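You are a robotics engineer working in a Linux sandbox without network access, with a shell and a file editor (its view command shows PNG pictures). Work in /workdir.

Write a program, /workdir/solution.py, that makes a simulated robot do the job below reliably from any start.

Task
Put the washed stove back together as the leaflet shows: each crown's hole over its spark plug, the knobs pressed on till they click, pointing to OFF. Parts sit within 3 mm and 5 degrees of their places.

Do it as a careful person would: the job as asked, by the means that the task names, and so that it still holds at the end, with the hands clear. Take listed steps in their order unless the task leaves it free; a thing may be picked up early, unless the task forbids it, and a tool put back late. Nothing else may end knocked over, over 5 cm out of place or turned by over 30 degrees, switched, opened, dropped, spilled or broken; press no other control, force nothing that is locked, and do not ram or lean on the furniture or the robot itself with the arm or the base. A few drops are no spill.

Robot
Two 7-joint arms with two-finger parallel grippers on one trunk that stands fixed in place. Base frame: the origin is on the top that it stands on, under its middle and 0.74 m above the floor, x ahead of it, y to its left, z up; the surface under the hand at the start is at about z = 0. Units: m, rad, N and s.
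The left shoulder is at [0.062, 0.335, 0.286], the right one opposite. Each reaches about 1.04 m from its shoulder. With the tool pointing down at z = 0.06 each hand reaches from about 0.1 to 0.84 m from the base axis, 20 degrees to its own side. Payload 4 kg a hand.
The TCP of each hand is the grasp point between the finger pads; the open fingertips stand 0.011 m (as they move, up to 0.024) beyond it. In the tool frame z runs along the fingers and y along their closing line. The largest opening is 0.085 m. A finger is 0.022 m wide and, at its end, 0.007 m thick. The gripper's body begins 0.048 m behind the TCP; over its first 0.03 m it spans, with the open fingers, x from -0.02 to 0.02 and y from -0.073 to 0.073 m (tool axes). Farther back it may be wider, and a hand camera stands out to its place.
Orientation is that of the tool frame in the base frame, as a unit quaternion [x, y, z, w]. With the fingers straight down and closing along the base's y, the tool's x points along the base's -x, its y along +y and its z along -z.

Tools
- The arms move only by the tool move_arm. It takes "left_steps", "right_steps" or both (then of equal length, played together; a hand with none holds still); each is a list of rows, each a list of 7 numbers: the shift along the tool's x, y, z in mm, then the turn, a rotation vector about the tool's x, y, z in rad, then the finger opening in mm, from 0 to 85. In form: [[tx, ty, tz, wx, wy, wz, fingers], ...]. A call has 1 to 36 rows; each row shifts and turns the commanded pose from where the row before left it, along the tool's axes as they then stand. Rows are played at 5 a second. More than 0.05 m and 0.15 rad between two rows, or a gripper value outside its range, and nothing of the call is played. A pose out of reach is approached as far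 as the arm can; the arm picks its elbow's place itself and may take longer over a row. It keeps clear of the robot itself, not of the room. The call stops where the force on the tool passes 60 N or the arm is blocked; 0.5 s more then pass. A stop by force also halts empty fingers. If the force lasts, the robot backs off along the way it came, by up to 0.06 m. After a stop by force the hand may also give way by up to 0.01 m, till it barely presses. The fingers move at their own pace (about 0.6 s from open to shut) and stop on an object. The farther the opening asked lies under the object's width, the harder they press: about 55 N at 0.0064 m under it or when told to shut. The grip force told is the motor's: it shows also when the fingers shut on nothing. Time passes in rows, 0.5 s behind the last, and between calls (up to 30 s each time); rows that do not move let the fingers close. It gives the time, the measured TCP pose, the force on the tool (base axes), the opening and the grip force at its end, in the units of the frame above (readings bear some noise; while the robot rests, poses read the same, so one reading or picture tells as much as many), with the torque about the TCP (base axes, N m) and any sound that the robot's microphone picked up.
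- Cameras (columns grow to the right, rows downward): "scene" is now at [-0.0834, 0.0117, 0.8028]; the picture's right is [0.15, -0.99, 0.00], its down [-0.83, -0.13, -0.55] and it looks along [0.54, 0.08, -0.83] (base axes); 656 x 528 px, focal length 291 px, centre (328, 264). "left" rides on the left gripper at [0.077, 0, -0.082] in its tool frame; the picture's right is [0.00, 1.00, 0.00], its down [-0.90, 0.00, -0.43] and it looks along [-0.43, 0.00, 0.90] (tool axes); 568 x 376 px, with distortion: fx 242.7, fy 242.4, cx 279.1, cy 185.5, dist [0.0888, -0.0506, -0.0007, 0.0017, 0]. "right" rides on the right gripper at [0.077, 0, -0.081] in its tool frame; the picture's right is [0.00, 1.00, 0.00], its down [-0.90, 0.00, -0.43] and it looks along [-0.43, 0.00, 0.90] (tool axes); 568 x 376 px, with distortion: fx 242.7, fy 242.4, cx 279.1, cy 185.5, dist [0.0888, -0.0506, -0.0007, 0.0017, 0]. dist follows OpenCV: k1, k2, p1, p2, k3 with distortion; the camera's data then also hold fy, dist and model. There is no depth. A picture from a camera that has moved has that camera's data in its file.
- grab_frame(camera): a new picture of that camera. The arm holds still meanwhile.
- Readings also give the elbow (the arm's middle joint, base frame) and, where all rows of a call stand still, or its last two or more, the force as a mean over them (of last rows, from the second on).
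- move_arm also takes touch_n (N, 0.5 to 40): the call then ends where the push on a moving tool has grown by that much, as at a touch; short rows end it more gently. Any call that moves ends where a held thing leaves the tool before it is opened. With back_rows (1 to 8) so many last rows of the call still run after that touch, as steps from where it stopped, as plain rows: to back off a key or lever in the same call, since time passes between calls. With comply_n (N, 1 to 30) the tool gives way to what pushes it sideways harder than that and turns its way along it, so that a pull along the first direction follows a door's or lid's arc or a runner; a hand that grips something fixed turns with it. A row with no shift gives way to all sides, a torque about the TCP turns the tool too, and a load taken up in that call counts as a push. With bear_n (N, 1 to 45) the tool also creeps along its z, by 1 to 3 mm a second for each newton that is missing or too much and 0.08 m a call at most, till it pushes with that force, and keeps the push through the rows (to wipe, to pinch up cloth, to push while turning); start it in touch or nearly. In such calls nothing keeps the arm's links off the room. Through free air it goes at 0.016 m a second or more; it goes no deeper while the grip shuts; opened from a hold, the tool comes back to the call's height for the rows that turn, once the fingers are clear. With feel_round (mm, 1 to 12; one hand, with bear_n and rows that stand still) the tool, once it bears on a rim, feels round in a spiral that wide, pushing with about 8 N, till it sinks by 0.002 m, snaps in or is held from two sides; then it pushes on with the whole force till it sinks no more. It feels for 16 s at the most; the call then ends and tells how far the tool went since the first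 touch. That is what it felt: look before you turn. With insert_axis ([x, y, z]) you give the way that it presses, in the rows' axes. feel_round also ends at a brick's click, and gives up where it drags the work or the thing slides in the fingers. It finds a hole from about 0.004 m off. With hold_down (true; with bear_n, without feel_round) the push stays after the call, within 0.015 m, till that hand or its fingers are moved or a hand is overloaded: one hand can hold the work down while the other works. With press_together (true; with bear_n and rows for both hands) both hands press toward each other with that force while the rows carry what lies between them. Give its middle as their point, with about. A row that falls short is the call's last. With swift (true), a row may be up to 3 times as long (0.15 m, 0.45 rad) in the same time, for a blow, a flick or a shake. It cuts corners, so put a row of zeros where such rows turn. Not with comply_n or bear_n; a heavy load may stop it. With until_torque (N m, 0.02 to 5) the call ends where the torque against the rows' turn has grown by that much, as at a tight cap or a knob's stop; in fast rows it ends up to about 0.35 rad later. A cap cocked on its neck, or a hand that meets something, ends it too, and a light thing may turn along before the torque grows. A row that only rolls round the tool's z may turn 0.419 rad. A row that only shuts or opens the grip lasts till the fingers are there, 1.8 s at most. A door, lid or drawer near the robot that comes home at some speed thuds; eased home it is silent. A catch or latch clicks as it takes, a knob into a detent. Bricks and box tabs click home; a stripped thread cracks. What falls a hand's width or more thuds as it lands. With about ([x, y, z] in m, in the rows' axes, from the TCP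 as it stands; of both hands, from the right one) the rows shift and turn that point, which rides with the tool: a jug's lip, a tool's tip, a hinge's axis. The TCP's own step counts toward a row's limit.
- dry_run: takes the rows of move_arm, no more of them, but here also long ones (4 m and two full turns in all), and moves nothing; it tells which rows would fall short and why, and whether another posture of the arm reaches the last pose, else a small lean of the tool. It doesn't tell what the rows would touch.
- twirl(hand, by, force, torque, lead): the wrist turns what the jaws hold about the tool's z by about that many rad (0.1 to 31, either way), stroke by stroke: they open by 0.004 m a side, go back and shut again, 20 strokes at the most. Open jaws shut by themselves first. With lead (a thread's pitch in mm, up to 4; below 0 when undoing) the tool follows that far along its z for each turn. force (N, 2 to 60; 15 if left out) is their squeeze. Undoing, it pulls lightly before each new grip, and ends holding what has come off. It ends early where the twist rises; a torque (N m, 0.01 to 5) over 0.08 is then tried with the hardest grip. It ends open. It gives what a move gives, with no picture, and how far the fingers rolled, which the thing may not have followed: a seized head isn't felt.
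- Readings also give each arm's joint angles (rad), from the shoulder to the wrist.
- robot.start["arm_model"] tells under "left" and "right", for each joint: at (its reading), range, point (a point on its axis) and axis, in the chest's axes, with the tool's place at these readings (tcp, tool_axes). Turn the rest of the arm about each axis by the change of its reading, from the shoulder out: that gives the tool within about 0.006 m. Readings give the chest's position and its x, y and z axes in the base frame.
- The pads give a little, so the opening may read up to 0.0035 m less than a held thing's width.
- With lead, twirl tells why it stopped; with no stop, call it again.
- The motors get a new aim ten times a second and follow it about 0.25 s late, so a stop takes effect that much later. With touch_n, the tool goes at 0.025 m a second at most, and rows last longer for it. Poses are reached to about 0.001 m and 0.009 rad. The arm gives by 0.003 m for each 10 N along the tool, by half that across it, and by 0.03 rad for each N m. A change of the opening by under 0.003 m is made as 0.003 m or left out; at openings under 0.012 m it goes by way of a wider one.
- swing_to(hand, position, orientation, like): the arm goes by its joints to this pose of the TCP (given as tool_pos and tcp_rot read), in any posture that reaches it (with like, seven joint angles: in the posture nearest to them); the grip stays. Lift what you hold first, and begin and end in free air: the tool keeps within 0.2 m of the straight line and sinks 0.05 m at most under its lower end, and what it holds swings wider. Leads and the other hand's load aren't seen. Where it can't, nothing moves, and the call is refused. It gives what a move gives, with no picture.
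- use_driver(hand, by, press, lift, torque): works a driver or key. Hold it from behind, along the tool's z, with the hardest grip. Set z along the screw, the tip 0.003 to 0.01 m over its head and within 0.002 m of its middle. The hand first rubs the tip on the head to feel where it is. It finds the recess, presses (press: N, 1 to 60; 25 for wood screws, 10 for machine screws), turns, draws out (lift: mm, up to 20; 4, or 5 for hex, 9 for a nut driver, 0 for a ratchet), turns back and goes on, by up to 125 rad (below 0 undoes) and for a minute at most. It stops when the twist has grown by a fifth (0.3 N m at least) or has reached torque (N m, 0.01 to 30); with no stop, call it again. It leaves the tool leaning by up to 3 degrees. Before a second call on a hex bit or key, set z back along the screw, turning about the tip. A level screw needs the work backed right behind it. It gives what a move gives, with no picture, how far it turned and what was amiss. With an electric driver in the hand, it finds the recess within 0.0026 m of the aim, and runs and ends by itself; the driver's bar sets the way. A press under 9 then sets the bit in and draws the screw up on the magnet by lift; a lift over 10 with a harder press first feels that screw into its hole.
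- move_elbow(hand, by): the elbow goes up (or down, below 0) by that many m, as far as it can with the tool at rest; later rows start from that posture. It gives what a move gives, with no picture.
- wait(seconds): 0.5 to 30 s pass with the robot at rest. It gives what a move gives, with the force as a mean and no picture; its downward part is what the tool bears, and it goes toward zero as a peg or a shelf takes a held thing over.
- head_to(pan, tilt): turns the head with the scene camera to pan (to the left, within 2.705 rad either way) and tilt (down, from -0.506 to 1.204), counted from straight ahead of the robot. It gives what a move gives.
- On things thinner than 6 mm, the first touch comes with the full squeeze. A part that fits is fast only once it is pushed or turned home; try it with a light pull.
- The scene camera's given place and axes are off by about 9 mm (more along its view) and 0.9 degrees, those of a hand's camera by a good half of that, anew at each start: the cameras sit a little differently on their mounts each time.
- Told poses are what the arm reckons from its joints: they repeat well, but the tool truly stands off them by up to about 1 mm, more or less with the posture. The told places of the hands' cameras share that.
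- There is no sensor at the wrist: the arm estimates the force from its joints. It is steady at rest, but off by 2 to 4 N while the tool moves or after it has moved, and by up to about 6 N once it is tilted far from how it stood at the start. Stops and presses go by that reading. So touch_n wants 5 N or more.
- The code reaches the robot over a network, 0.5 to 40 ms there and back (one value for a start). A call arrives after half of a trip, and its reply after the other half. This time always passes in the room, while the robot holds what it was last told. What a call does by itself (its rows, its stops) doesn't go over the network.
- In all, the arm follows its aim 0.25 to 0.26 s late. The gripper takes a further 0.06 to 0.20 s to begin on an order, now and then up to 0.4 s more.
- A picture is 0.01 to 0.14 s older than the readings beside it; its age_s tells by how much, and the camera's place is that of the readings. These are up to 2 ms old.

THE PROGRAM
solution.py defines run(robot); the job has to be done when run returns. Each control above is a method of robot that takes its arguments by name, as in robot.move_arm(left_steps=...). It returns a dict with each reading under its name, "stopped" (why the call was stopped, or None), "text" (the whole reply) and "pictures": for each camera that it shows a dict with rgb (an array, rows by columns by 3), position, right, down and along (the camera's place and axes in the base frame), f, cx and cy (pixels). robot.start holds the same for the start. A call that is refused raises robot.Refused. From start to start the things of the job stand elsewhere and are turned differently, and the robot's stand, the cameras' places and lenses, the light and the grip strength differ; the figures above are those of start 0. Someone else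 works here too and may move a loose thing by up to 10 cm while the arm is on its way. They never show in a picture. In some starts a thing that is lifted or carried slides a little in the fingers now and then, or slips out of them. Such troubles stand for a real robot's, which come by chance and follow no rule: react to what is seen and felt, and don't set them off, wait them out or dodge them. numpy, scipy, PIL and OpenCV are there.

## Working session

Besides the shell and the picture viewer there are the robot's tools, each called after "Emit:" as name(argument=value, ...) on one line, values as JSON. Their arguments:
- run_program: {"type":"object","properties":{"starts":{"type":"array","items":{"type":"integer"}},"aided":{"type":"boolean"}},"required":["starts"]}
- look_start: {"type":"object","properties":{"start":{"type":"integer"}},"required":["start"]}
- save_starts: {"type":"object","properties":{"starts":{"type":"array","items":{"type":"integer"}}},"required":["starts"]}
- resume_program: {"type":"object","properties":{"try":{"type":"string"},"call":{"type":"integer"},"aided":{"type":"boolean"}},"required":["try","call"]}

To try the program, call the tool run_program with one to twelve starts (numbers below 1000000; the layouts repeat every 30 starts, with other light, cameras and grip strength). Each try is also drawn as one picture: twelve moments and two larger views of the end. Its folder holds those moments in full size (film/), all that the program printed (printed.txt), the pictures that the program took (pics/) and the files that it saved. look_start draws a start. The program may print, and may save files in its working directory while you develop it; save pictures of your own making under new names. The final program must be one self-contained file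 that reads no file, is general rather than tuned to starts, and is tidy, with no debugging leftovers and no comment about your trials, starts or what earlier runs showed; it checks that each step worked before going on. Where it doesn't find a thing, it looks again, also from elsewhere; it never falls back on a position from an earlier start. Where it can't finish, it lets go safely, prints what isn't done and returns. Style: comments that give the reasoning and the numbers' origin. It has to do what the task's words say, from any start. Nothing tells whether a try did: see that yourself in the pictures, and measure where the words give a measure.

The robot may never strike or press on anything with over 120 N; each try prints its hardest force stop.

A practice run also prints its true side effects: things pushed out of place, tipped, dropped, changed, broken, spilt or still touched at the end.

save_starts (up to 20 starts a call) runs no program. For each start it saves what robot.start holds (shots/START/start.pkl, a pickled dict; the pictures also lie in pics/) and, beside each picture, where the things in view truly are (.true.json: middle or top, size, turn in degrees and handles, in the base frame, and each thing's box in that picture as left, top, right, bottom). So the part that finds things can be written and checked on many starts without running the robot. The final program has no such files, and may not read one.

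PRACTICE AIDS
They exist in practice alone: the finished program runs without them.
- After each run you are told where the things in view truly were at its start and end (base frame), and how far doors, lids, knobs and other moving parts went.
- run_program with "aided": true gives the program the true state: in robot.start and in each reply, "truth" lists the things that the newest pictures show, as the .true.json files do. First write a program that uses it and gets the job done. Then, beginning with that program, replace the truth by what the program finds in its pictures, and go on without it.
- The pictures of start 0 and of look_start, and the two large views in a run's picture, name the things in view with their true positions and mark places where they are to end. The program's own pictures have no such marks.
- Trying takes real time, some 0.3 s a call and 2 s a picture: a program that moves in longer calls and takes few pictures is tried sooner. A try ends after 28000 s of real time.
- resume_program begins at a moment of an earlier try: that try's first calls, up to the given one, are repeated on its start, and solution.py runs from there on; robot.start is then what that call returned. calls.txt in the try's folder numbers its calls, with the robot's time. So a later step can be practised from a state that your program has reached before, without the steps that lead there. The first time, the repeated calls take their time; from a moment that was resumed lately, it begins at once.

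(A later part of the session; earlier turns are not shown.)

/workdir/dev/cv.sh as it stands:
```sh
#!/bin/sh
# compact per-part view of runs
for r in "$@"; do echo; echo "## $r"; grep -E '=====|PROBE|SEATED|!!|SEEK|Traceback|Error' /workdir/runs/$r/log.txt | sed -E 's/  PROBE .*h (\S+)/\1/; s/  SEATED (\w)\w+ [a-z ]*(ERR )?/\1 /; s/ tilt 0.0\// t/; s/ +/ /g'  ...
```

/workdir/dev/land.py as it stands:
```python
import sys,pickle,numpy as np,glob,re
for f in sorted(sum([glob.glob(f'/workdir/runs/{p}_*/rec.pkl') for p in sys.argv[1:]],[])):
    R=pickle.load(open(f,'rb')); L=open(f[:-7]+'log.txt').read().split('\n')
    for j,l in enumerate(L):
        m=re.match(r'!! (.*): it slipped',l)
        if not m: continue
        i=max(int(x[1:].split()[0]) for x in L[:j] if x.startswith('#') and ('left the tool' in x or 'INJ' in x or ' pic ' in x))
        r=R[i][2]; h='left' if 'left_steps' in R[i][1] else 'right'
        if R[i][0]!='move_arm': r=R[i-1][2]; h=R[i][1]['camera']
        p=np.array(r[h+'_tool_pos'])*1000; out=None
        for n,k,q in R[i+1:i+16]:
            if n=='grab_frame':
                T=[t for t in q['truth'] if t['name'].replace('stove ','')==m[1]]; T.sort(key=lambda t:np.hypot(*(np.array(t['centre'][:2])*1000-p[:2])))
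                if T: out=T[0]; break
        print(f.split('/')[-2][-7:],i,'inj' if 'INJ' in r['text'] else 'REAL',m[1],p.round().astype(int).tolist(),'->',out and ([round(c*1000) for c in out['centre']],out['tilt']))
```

```bash
cd /workdir; python3 dev/land.py 017 | cut -c1-100 | awk '{printf "%s | ", $0; if (NR%2==0) print ""}' | sed 's/start//g; s/ inj / /g'; echo; W=260 dev/cv.sh 017_start37 | grep -E 'centre cap|medium trivet' | sed 's/np.float64//g'
```

```text
31 45 medium crown [413, -59, 133] -> ([413, -108, 78], 0) | 31 83 small crown [332, -343, 140] -> ([290, -369, 22], 36) | 
31 126 large crown [395, 278, 155] -> ([377, 331, 47], 41) | 31 184 ring [396, 269, 150] -> ([391, 358, 12], 0) | 
31 241 small cap [406, 62, 140] -> ([384, 7, 73], 8) | 31 279 medium cap [320, -239, 142] -> ([295, -337, 11], 180) | 
31 367 medium trivet [447, -197, 182] -> ([494, -224, 65], 33) | 31 412 small trivet [451, -113, 205] -> ([639, -294, 29], 0) | 
31 472 knob [288, 174, 133] -> ([289, 163, 80], 0) | 31 510 knob [236, -137, 132] -> ([170, -104, 13], 123) | 
31 562 knob [281, 78, 133] -> ([285, 93, 87], 35) | 34 45 medium crown [416, -152, 134] -> ([413, -172, 23], 21) | 
34 73 small crown [411, -110, 141] -> ([393, -185, 19], 180) | 34 149 ring [346, 494, 150] -> ([326, 495, 16], 4) | 
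34 184 centre cap [447, 228, 160] -> ([493, 330, 11], 180) | 34 261 REAL centre cap [364, 393, 120] -> ([367, 382, 11], 0) | 
34 293 small cap [315, -142, 140] -> ([274, -193, 18], 0) | 34 315 REAL small cap [273, -191, 114] -> ([273, -192, 18], 0) | 
34 347 medium cap [359, -197, 142] -> ([341, -230, 11], 0) | 34 368 REAL medium cap [341, -230, 139] -> ([343, -229, 11], 0) | 
34 383 REAL medium cap [343, -229, 110] -> ([343, -229, 11], 0) | 34 414 medium trivet [511, -299, 199] -> ([551, -412, 34], 4) | 
34 443 small trivet [477, -93, 214] -> ([685, -326, 29], 0) | 34 502 large trivet [530, 484, 236] -> ([547, 488, 37], 0) | 
34 541 knob [290, 200, 133] -> ([295, 185, 87], 33) | 34 600 knob [302, -72, 132] -> ([344, -158, 21], 123) | 
34 631 knob [428, -315, 175] -> ([344, -158, 21], 123) | 37 45 medium crown [369, -165, 133] -> ([378, -239, 24], 35) | 
37 114 small crown [321, 90, 133] -> ([293, 113, 77], 0) | 37 153 large crown [330, 320, 154] -> ([307, 358, 27], 0) | 
37 185 ring [334, 409, 150] -> ([289, 468, 16], 4) | 37 216 centre cap [424, 288, 160] -> ([439, 317, 7], 165) | 
37 409 small cap [339, 56, 141] -> ([339, 40, 84], 36) | 37 469 medium cap [326, -131, 142] -> ([312, -177, 11], 0) | 
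37 509 medium trivet [382, -150, 251] -> ([357, -151, 56], 112) | 37 627 REAL small trivet [424, -232, 110] -> ([454, -226, 37], 0) | 
37 640 small trivet [427, -186, 251] -> ([447, -214, 37], 0) | 37 676 large trivet [388, 385, 193] -> ([429, 412, 37], 0) | 
37 720 knob [222, 106, 132] -> ([223, 116, 80], 0) | 37 794 knob [424, -246, 174] -> ([415, -274, 22], 0) | 
43 45 medium crown [406, -43, 132] -> ([407, -42, 85], 0) | 43 74 small crown [394, -49, 142] -> ([349, -136, 15], 39) | 
43 183 large crown [341, 360, 155] -> ([328, 376, 27], 0) | 43 211 ring [376, 395, 151] -> ([370, 430, 12], 0) | 
43 242 centre cap [488, 310, 160] -> ([499, 335, 11], 0) | 43 386 small cap [366, -58, 140] -> ([338, -105, 69], 0) | 
43 428 medium cap [405, -40, 142] -> ([401, -61, 98], 5) | 43 463 medium trivet [468, -290, 184] -> ([495, -342, 37], 0) | 
43 490 small trivet [406, 14, 205] -> ([448, 7, 112], 24) | 43 536 large trivet [456, 343, 213] -> ([522, 374, 35], 5) | 
43 583 knob [291, 42, 133] -> ([298, 59, 80], 0) | 43 629 knob [395, -241, 173] -> ([388, -280, 22], 0) | 
43 659 knob [382, -334, 175] -> ([359, -350, 22], 0) | 
 centre cap t385.9 !! centre cap: it slipped out of the fingers  SEEK centre cap [423.6 288.3 65.4] -> [('[439.1 317.7 4.4 h-1.9 t9.9]', (0.78), 'ERR [0.3 0.2 0.6] dh -0.0 tilt 9.9/165')] TRUE [439. 317. 7.] h46.0 t165 
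 centre cap t423.6 3.09 2.89 2.79 2.79 2.69 2.79 2.59 2.79 2.69 2.79 2.99 2.89 2.99 2.89 2.79 2.99 !! centre cap: it has no recess underneath, so it must be upside down  SEEK centre cap [219.8 26.9 65.4] -> [('[220.2 26.8 66.8 h-2.4 t1.4]', (0.99), '
 centre cap t514.0 !! centre cap: the fingers met something on the way down 
 centre cap t524.5  SEEK centre cap [220.5 27.7 73. ] -> [('[220.0 26.8 67.2 h-0.4 t2.8]', (0.98), 'ERR [ 0.1 -0.1 1.4] dh 0.0 tilt 2.8/180')] TRUE [220. 27. 69.] h-112.0 t180 3.73 3.83 3.43 3.73 3.73 3.63 3.53 3.23 3.53 3.63 3.63 3.43 3.33 3.63 3.63
 centre cap t628.2 
 centre cap t684.1 !! centre cap: the two looks at it disagree 
 centre cap t694.9  SEEK centre cap [261.4 387.4 11.1] -> [('[324.3 421.2 9.3 h5.9 t1.0]', (0.98), 'ERR [-0.7 0.2 1.5] dh -0.0 tilt 1.0/180')] TRUE [325. 421. 11.] h23.0 t180 3.67 3.67 3.37 3.67 3.47 3.47 3.67 3.57 3.47 3.27 3.57 3.27 3.67 3.47 3.27 
 medium trivet t965.0 !! medium trivet: it slipped out of the fingers  SEEK medium trivet [ 412.3 -124.8 0. ] -> [('[354.9 -177.7 64.8 h40.0 t112.1]', (0.85), 'ERR [-0. 0.1 -2.1] dh -1.0 tilt 112.1/112')] TRUE [ 357. -151. 56.] h221.0 t112 
 medium trivet t1017.5 !! medium trivet: no grip reaches it 
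 medium trivet t1017.5  SEEK medium trivet [ 412.3 -124.8 0. ] -> [('[354.8 -178.1 65.5 h40.1 t112.2]', (0.78), 'ERR [-0.2 -0.3 -1.5] dh -0.9 tilt 112.2/112')] TRUE [ 357. -151. 56.] h221.0 t112 !! medium trivet: no grip reaches it 
 medium trivet t1037.7  SEEK medium trivet [ 412.3 -124.8 0. ] -> [('[354.9 -178.3 65.3 h40.3 t112.2]', (0.69), 'ERR [-0.2 -0.6 -1.7] dh -0.7 tilt 112.2/112')] TRUE [ 357. -151. 56.] h221.0 t112 !! medium trivet: no grip reaches it 
 medium trivet t1066.0  SEEK medium trivet [ 412.3 -124.8 0. ] -> [] TRUE [ 357. -151. 56.] h221.0 t112 !! medium trivet: the left arm fell short 
 medium trivet t1160.5  SEEK medium trivet [ 412.3 -124.8 0. ] -> [('[355.2 -178.0 65.0 h39.9 t112.3]', (0.6), 'ERR [ 0.2 -0.2 -2. ] dh -1.1 tilt 112.3/112')] TRUE [ 357. -151. 56.] h221.0 t112 !! medium trivet: no grip reaches it 
 medium trivet t1189.5  SEEK medium trivet [ 412.3 -124.8 0. ] -> [] TRUE [ 357. -151. 56.] h221.0 t112 !! medium trivet: the left arm fell short !! SKIP medium trivet 
```

```bash
cd /workdir && grep -E 'PLAN|=====|!!|MEASURE|SEEK' runs/017_start34/log.txt | sed -n '/knob: it slipped/,$p' | sed 's/np.float64//g' | grep -v -E 'MEASURE (knob 1 .*from \(-?0|.*trivet|.*cap|.*crown)' | cut -c1-230 | head -60
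```

```text
!! knob: it slipped out of the fingers
  SEEK knob [290.  199.7  79. ] -> [('[325.2 -378.6 6.5 h17.3 t0.2]', (0.97), 'ERR [-1.8  0.4 -2.1] dh -1.7 tilt 0.2/0'), ('[394.7 -396.0 7.2 h13.2 t27.0]', (0.93), 'ERR [-0.   0.9 -0.9] dh 178.2 tilt 27.0/26'), ('[292.8 191.1 74.
===== AUDIT t978.3
===== knob t1016.6
  PLAN knob 814 c2.1 left pitch 16 w36 roll -31->-3 goal [547.5 487.3 7.5 h90.0 t0.0] STOPOVER
  PLAN knob 904 c1.9 left pitch 16 w36 roll -38->-3 goal [547.5 487.3 7.5 h90.0 t0.0] STOPOVER
  MEASURE knob 2 [292.9 192.6 75.2 h1.0 t32.5] s0.87 n141 ERR [-0.6  0.6 -0.5] dh 2.0 tilt 32.5/33 from (-0.4 -0.4 0.9 | 3.1 -1.2 4.8)
===== knob t1037.8
  PLAN knob 64 c0.8 left pitch 0 w12.5 roll 74->30 goal [290.5 199.9 68.0 h-0.2 t0.1] 
  PLAN knob 64 c0.8 left pitch 0 w12.5 roll 74->30 goal [290.5 199.9 68.0 h-0.2 t0.1] 
  MEASURE knob 2 [547.2 486.2 7.3 h91.9 t0.0] s0.84 n136 ERR [ 0.2 -0.8 -1.3] dh -0.1 tilt 0.0/0 from (-0.9 0.1 1.3 | 0.0 0.0 0.5)
===== knob t1062.5
  PLAN knob 36 c0.4 right pitch 0 w12.5 roll 26->-51 goal [289.6 -53.1 68.1 h-0.2 t0.1] 
  PLAN knob 31 c0.4 right pitch 0 w12.5 roll 28->-52 goal [288.7 -52.6 67.9 h-0.6 t0.1] 
  MEASURE knob 2 [326.6 -378.9 7.5 h18.7 t0.0] s0.87 n132 ERR [-0.4  0.1 -1.1] dh -0.3 tilt 0.0/0 from (0.6 0.7 1.0 | 0.0 -0.0 0.2)
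!! knob: it slipped out of the fingers
  SEEK knob [302.  -71.9  65.2] -> [('[393.9 -399.5 6.0 h13.4 t26.8]', (0.93), 'ERR [-0.6 -2.5 -2. ] dh 178.4 tilt 26.8/26'), ('[332.8 -156.7 26.6 h85.1 t124.5]', (0.86), 'ERR [-0.3 -0.5 -2. ] dh -174.9 tilt 124.5/123')] TRUE [291
===== AUDIT t1088.4
  MEASURE knob 1 [292.5 200.9 69.7 h-1.6 t0.0] s0.94 n67 ERR [ 1.5 -0.1  1.1] dh -1.6 tilt 0.0/0 from (1.2 0.5 1.9 | 0.0 0.1 -1.0)
===== knob t1122.3
  PLAN knob 0 []
  PLAN knob 777 c2.6 right pitch 16 w36 roll -55->-4 goal [300.3 133.9 65.0 h150.0 t0.0] STOPOVER
  MEASURE knob 1 [393.8 -402.5 12.2 h-176.4 t18.7] s0.63 n73 ERR [-1.9 -3.8  4.9] dh -11.4 tilt 18.7/26 from (1.0 3.1 -3.2 | 0.2 -3.3 3.6)
  PLAN knob 44 c1.9 right pitch 0 w12.5 roll 33->119 goal [289.9 68.3 67.8 h-0.6 t0.1] 
  MEASURE knob 2 [395.1 -398.0 7.3 h-172.1 t20.1] s0.68 n136 ERR [-0.1  0.4 -0.1] dh -7.1 tilt 20.1/26 from (1.3 4.6 -4.9 | 1.5 0.7 4.5)
!! knob: it slipped out of the fingers
===== knob t1144.0
  SEEK knob [ 424.7 -306.2    0. ] -> [('[331.9 -156.2 25.9 h84.7 t123.8]', (0.86), 'ERR [-1.1 -0.  -2.6] dh -175.3 tilt 123.8/123')] TRUE [291. 201.  82.] h0.0 t0
  PLAN knob 0 []
!! knob: no grip reaches it
===== knob t1161.9
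  SEEK knob [ 424.7 -306.2    0. ] -> [] TRUE [291. 201.  82.] h0.0 t0
  PLAN knob 19 c8.1 left pitch -16 w12.5 roll 57->40 goal [289.9 68.3 67.8 h-0.6 t0.1] 
!! knob: it isn't where it was
===== knob t1235.7
  SEEK knob [ 424.7 -306.2    0. ] -> [('[332.6 -156.1 27.3 h83.0 t123.1]', (0.64), 'ERR [-0.4  0.  -1. ] dh -177.0 tilt 123.1/123')] TRUE [291. 201.  82.] h0.0 t0
  PLAN knob 0 []
!! knob: no grip reaches it
===== knob t1261.3
  SEEK knob [ 424.7 -306.2    0. ] -> [] TRUE [291. 201.  82.] h0.0 t0
  PLAN knob 19 c8.4 left pitch -16 w12.5 roll 58->40 goal [289.9 68.3 67.8 h-0.6 t0.1] 
!! knob: it isn't where it was
===== knob t1338.3
  SEEK knob [ 424.7 -306.2    0. ] -> [] TRUE [291. 201.  82.] h0.0 t0
  PLAN knob 0 []
!! knob: no grip reaches it
!! SKIP knob
===== knob t1388.6
  PLAN knob 11 c8.1 left pitch -16 w12.5 roll 55->50 goal [288.7 -52.6 67.9 h-0.6 t0.1] 
!! knob: it isn't where it was
===== knob t1419.2
  SEEK knob [  69.1 -134.5   13.6] -> [('[335.7 -158.6 26.9 h-43.2 t144.2]', (0.62), 'ERR [-0.6  0.9 -4.9] dh 56.8 tilt 144.2/123')] TRUE [291. 201.  82.] h0.0 t0
  PLAN knob 468 c54.0 right pitch 128 w34 roll -21->129 goal [324.1 -383.2 22.8 h-30.0 t58.0] STOPOVER
  PLAN knob 0 []
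!! knob: no grip reaches it
===== knob t1466.7
  SEEK knob [ 335.7 -158.6   26.9] -> [('[332.6 -156.6 26.7 h78.4 t124.4]', (0.68), 'ERR [-0.5 -0.6 -1.9] dh 178.4 tilt 124.4/123')] TRUE [291. 201.  82.] h0.0 t0
  PLAN knob 66 c30.3 right pitch 88 w36 roll -18->1 goal [545.4 483.1 18.5 h120.0 t38.0] STOPOVER
  PLAN knob 0 []
!! knob: no grip reaches it
```

```bash
cd /workdir && for r in 31 34 37 43; do echo "# $r"; grep -E '=====|PROBE|SEATED|!!|INHAND|PLAN' runs/017_start$r/log.txt | sed -E 's/  PROBE .*h (\S+)/\1/; s/  SEATED (\w)\w+ [a-z ]*(ERR )?/\1 /; s/  INHAND.*tilt (\S+)/<\1>/; s/  PLAN.*(pitch \S+).*goal (.*) STOPOVER/{\1 \2}/; /  PLAN/d; s/ +/ /g' | tr '\n' ' ' | sed 's/=====/\n/g' | grep -E '^ (ring|[a-z]* cap)' | grep -E '<|\{' | sed -E 's/it has no recess underneath, so it must be//; s/ dh.*tilt / /' | cut -c1-200; done
```

```text
# 31
 ring t360.0 <0.3/0> 0.81 0.01 0.41 -0.09 -0.29 -0.09 -0.09 1.01 1.11 -0.49 T [ 1.4 -0.5 -0.1] 0.0/0 
 centre cap t406.6 <1.8/1> 2.22 0.12 T [ 1.4 -0.5 -0.4] 0.0/0 
 small cap t462.8 <7.5/8> <0.5/0> 1.48 -0.22 1.38 -0.32 T [-0.5 0.5 -1.2] 0.0/0 
 medium cap t510.6 <0.5/179> 3.75 3.85 3.85 3.85 3.85 4.05 3.65 3.85 3.85 3.85 3.75 3.85 3.85 3.75 3.75 3.75 !! medium cap:  upside down 
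 medium cap t601.3 {pitch -120 [278.1 -279.5 44.2 h0.0 t70.0]} {pitch -120 [278.1 -279.5 44.2 h0.0 t70.0]} 
 medium cap t625.9 <1.2/2> 2.27 0.57 2.67 0.77 T [ 0.2 0.5 -0.8] 0.0/0 
# 34
 ring t270.8 <0.2/1> 0.83 0.03 -0.17 0.03 -0.27 -0.57 1.53 -0.17 T [ 0.8 0.9 -0.1] 0.0/0 
 centre cap t345.7 <1.3/179> 2.09 2.19 2.09 2.09 1.99 1.99 1.99 2.09 2.09 1.89 1.99 1.99 2.19 1.79 1.99 1.99 !! centre cap:  upside down 
 centre cap t430.7 {pitch -120 [300.3 130.6 80.2 h-90.0 t70.0]} {pitch -120 [349.2 393.5 42.4 h0.0 t70.0]} 
 centre cap t478.6 <1.1/0> 2.42 1.02 2.82 0.62 T [-0.2 -0.1 -0.4] 0.0/0 
 small cap t571.8 <0.7/0> 0.90 -1.00 0.70 -1.10 T [-0.8 -0.3 -1.2] 0.0/0 
 medium cap t681.0 <0.6/0> 2.43 0.63 2.93 0.83 T [-1. 0.7 -0.8] 0.0/0 
# 37
 ring t349.1 <0.3/1> 2.08 0.08 1.78 0.18 T [ 1.5 -0.9 -0.1] 0.0/0 
 centre cap t423.6 <3.0/176> 3.09 2.89 2.79 2.79 2.69 2.79 2.59 2.79 2.69 2.79 2.99 2.89 2.99 2.89 2.79 2.99 !! centre cap:  upside down 
 centre cap t514.0 {pitch -120 [464.9 376.0 31.6 h60.0 t70.0]} {pitch -120 [464.9 376.0 31.6 h60.0 t70.0]} !! centre cap: the fingers met something on the way down 
 centre cap t524.5 <1.5/180> 3.73 3.83 3.43 3.73 3.73 3.63 3.53 3.23 3.53 3.63 3.63 3.43 3.33 3.63 3.63 3.63 !! centre cap:  upside down 
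 centre cap t628.2 {pitch -120 [464.9 376.0 31.6 h60.0 t70.0]} {pitch -120 [286.4 386.7 42.4 h0.0 t70.0]} 
 centre cap t694.9 <3.5/180> <2.2/177> 3.67 3.67 3.37 3.67 3.47 3.47 3.67 3.57 3.47 3.27 3.57 3.27 3.67 3.47 3.27 3.57 !! centre cap:  upside down !! SKIP centre cap 
 small cap t814.0 {pitch -32 [220.1 27.6 64.7 h60.0 t2.0]} {pitch -32 [219.7 28.0 64.8 h60.0 t2.0]} 
 small cap t837.0 <0.8/0> 1.44 0.54 1.24 1.14 -0.56 1.34 -0.56 T [ 0.3 -1.5 -1.2] 0.0/0 
 medium cap t927.6 <0.7/0> 2.56 0.56 2.46 0.56 T [-1.1 -0.1 -0.8] 0.0/0 
# 43
 ring t420.9 <0.6/0> 1.56 0.16 1.76 -0.24 T [-0.2 1.1 -0.1] 0.0/0 
 centre cap t491.3 <0.4/0> 2.96 0.66 2.76 2.66 !! centre cap:  upside down 
 centre cap t542.5 {pitch -120 [289.2 14.1 80.2 h-90.0 t70.0]} {pitch -120 [289.2 14.1 80.2 h-90.0 t70.0]} 
 centre cap t564.4 <1.4/180> 3.35 3.05 3.05 3.05 3.15 2.95 3.15 3.05 3.05 3.15 3.15 2.95 2.85 2.95 2.95 3.05 !! centre cap:  upside down 
 centre cap t659.9 {pitch -120 [292.5 17.4 98.2 h0.0 t70.0]} {pitch -120 [291.7 18.5 98.4 h0.0 t70.0]} 
 centre cap t691.4 <1.3/0> 2.08 2.38 1.78 2.38 2.38 0.58 2.38 0.38 T [ 1.8 -0.9 -0.4] 0.0/0 
 small cap t778.3 <0.4/0> 0.87 0.07 0.57 0.37 0.87 -0.83 0.97 -1.03 T [ 0.3 -1. -1.2] 0.0/0 
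 medium cap t853.9 <0.6/1> 2.07 0.67 1.77 0.57 T [ 0.1 -0. -0.8] 0.0/0 
```

```bash
cd /workdir && grep -B4 -m1 'left arm fell short' runs/017_start37/log.txt | cut -c1-330; echo; grep -B22 'small crown: it has been shifted' runs/017_start37/log.txt | grep -E 'INSEAT|SEATED|LOOSE|STOVE' | cut -c1-200; echo;  grep -E 'PLAN|=====|!!|MEASURE|SEEK' runs/017_start43/log.txt | sed -n '/small crown: it slipped/,/===== large crown/p' | sed 's/np.float64//g' | cut -c1-190
```

```text
#572 move_arm l t1153.6 n7  [446.7 714.6 207.2] F [0.2, 0.5, 0.9] w 84.9 q [-36, 37, 16, 74, -10, 71, 35] ["left joints allow a turn about the tool's z of: [3.142, -4.189]"]
#573 pic left
  LOOSE knob [212, -365, 6] 0.98; knob [329, -398, 6] 0.96; small trivet [451, -212, 5] 0.95; *large trivet [398, 601, 5] 0.95; knob [160, 394, 5] 0.90 t26
#574 move_arm l t1156.2 n36  [446.1 714.5 454.4] F [0.7, 0.1, 0.4] w 84.9 q [-43, 39, 8, 23, -6, 118, 29] ['left hand out of reach, approached as far as the arm can: row 6 (row 6: joint 6 at its end (1 is at the shoulder); short by 0.021 m and 0.017 rad)', "left joints allow a turn about the tool's z of: [2.618, -3.665]"]
!! medium trivet: the left arm fell short

  STOVE (-0.6 0.4 0.3 | -0.1 0.1 0.0)
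  INSEAT ring 1 s0.53 n90 (-1.4 1.0 -0.1 | -0.0 -0.0 0.0)
  SEATED True ring ERR [ 1.5 -0.9 -0.1] dh -0.0 tilt 0.0/0
  STOVE (-0.3 0.1 0.1 | 0.0 0.1 0.0)
  INSEAT small crown 1 s0.88 n205 (-0.3 -0.6 0.9 | 0.1 0.1 5.1)
  STOVE (-0.3 0.4 0.1 | -0.0 0.1 -0.1)
  INSEAT small crown 2 s0.89 n410 (-0.2 -0.5 0.1 | 0.1 0.1 5.1)
  STOVE (-0.1 0.3 0.6 | 0.1 0.1 -0.0)
  INSEAT small crown 3 s0.89 n615 (-0.2 -0.5 -0.2 | 0.1 0.1 5.0)
  SEATED False small crown ERR [ 0.3  0.5 -1. ] dh -5.4 tilt 0.0/0

!! small crown: it slipped out of the fingers
  SEEK small crown [393.7 -48.6  96.5] -> [('[402.0 -39.1 74.4 h-0.7 t13.4]', (0.62), 'ERR [55.1 95.5 70. ] dh 177.3 tilt 13.4/39')] TRUE [ 349. -136.   15.] h-178.0 t39
===== AUDIT t147.7
  MEASURE medium crown 1 [407.6 -44.3 74.6 h-19.8 t4.6] s0.90 n75 ERR [-0.2 -1.3  1.4] dh 0.2 tilt 4.6/0 from (0.1 -1.2 1.8 | -4.5 1.1 -0.0)
  MEASURE medium crown 2 [411.3 -47.7 76.6 h-18.9 t13.5] s0.75 n110 ERR [ 1.4 -3.7  3.1] dh 1.1 tilt 13.5/0 from (3.8 -4.7 3.8 | -10.1 -8.9 0.9)
  MEASURE medium crown 3 [408.2 -42.3 72.7 h-19.5 t0.0] s0.92 n183 ERR [ 0.2 -0.3 -0.5] dh 0.5 tilt 0.0/0 from (0.7 0.8 -0.1 | 0.1 0.1 0.3)
===== small crown t162.5
  SEEK small crown [393.7 -48.6  96.5] -> [('[402.5 -44.1 72.9 h-2.2 t11.8]', (0.63), 'ERR [55.7 92.5 68.5] dh 175.8 tilt 11.8/39')] TRUE [ 349. -136.   15.] h-178.0 t39
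  PLAN small crown 0 []
!! small crown: no grip reaches it
===== small crown t177.4
  SEEK small crown [393.7 -48.6  96.5] -> [('[413.8 -45.6 111.7 h46.1 t157.4]', (0.61), 'ERR [60.7 90.9 86.7] dh -135.9 tilt 157.4/39')] TRUE [ 349. -136.   15.] h-178.0 t39
  PLAN small crown 0 []
!! small crown: no grip reaches it
===== small crown t197.5
  SEEK small crown [393.7 -48.6  96.5] -> [] TRUE [ 349. -136.   15.] h-178.0 t39
  SEEK small crown [393.7 -48.6  96.5] -> [('[349.7 -144.5 6.2 h6.8 t41.9]', (0.57), 'ERR [ 0.4 -1.2 -0.8] dh -175.2 tilt 41.9/39')] TRUE [ 349. -136.   15.] h-178.0 t39
  PLAN small crown 119 c29.2 right pitch 104 w47.2 roll 108->90 goal [291.8 137.9 70.1 h30.0 t34.0] STOPOVER
  MEASURE small crown 1 [349.8 -142.5 5.6 h4.2 t39.3] s0.81 n54 ERR [ 0.8  0.4 -1. ] dh -177.8 tilt 39.3/39 from (0.4 0.8 -1.0 | 0.6 0.1 -0.1)
  PLAN small crown 346 c14.2 right pitch 56 w47.2 roll 73->83 goal [289.2 143.5 66.1 h30.0 t6.0] STOPOVER
  MEASURE small crown 2 [349.6 -143.2 6.4 h4.2 t39.4] s0.75 n102 ERR [ 0.6 -0.3 -0.2] dh -177.8 tilt 39.4/39 from (-0.2 -0.7 0.8 | -0.1 -0.0 0.0)
===== small crown t309.9
  SEEK small crown [289.2 143.5  66.1] -> [('[290.0 140.8 64.7 h-0.8 t2.3]', (0.67), 'ERR [-0.4  0.6 -1.5] dh 150.2 tilt 2.3/0')] TRUE [290. 140.  77.] h-151.0 t0
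  PLAN small crown 270 c0.1 left pitch 0 w47.2 roll -18->17 goal [406.9 77.9 72.7 h40.3 t0.1] 
  MEASURE small crown 1 [289.2 140.2 66.0 h-150.8 t0.0] s0.80 n205 ERR [-0.8  0.2 -0.1] dh 0.2 tilt 0.0/0 from (-0.5 -0.7 1.0 | 2.2 1.2 -149.6)
  PLAN small crown 137 c1.8 left pitch 0 w47.2 roll 85->-88 goal [406.9 77.9 72.7 h40.3 t0.1] 
  MEASURE small crown 2 [290.0 139.8 65.7 h-150.9 t0.0] s0.81 n410 ERR [ 0.  -0.2 -0.5] dh 0.1 tilt 0.0/0 from (0.8 -0.4 -0.3 | -0.0 -0.0 -0.1)
  MEASURE small crown 1 [407.0 77.0 72.8 h40.3 t0.0] s0.92 n205 ERR [-0.   0.  -0.4] dh 0.3 tilt 0.0/0 from (0.1 -0.9 0.1 | 0.1 0.1 0.1)
===== large crown t360.3
```

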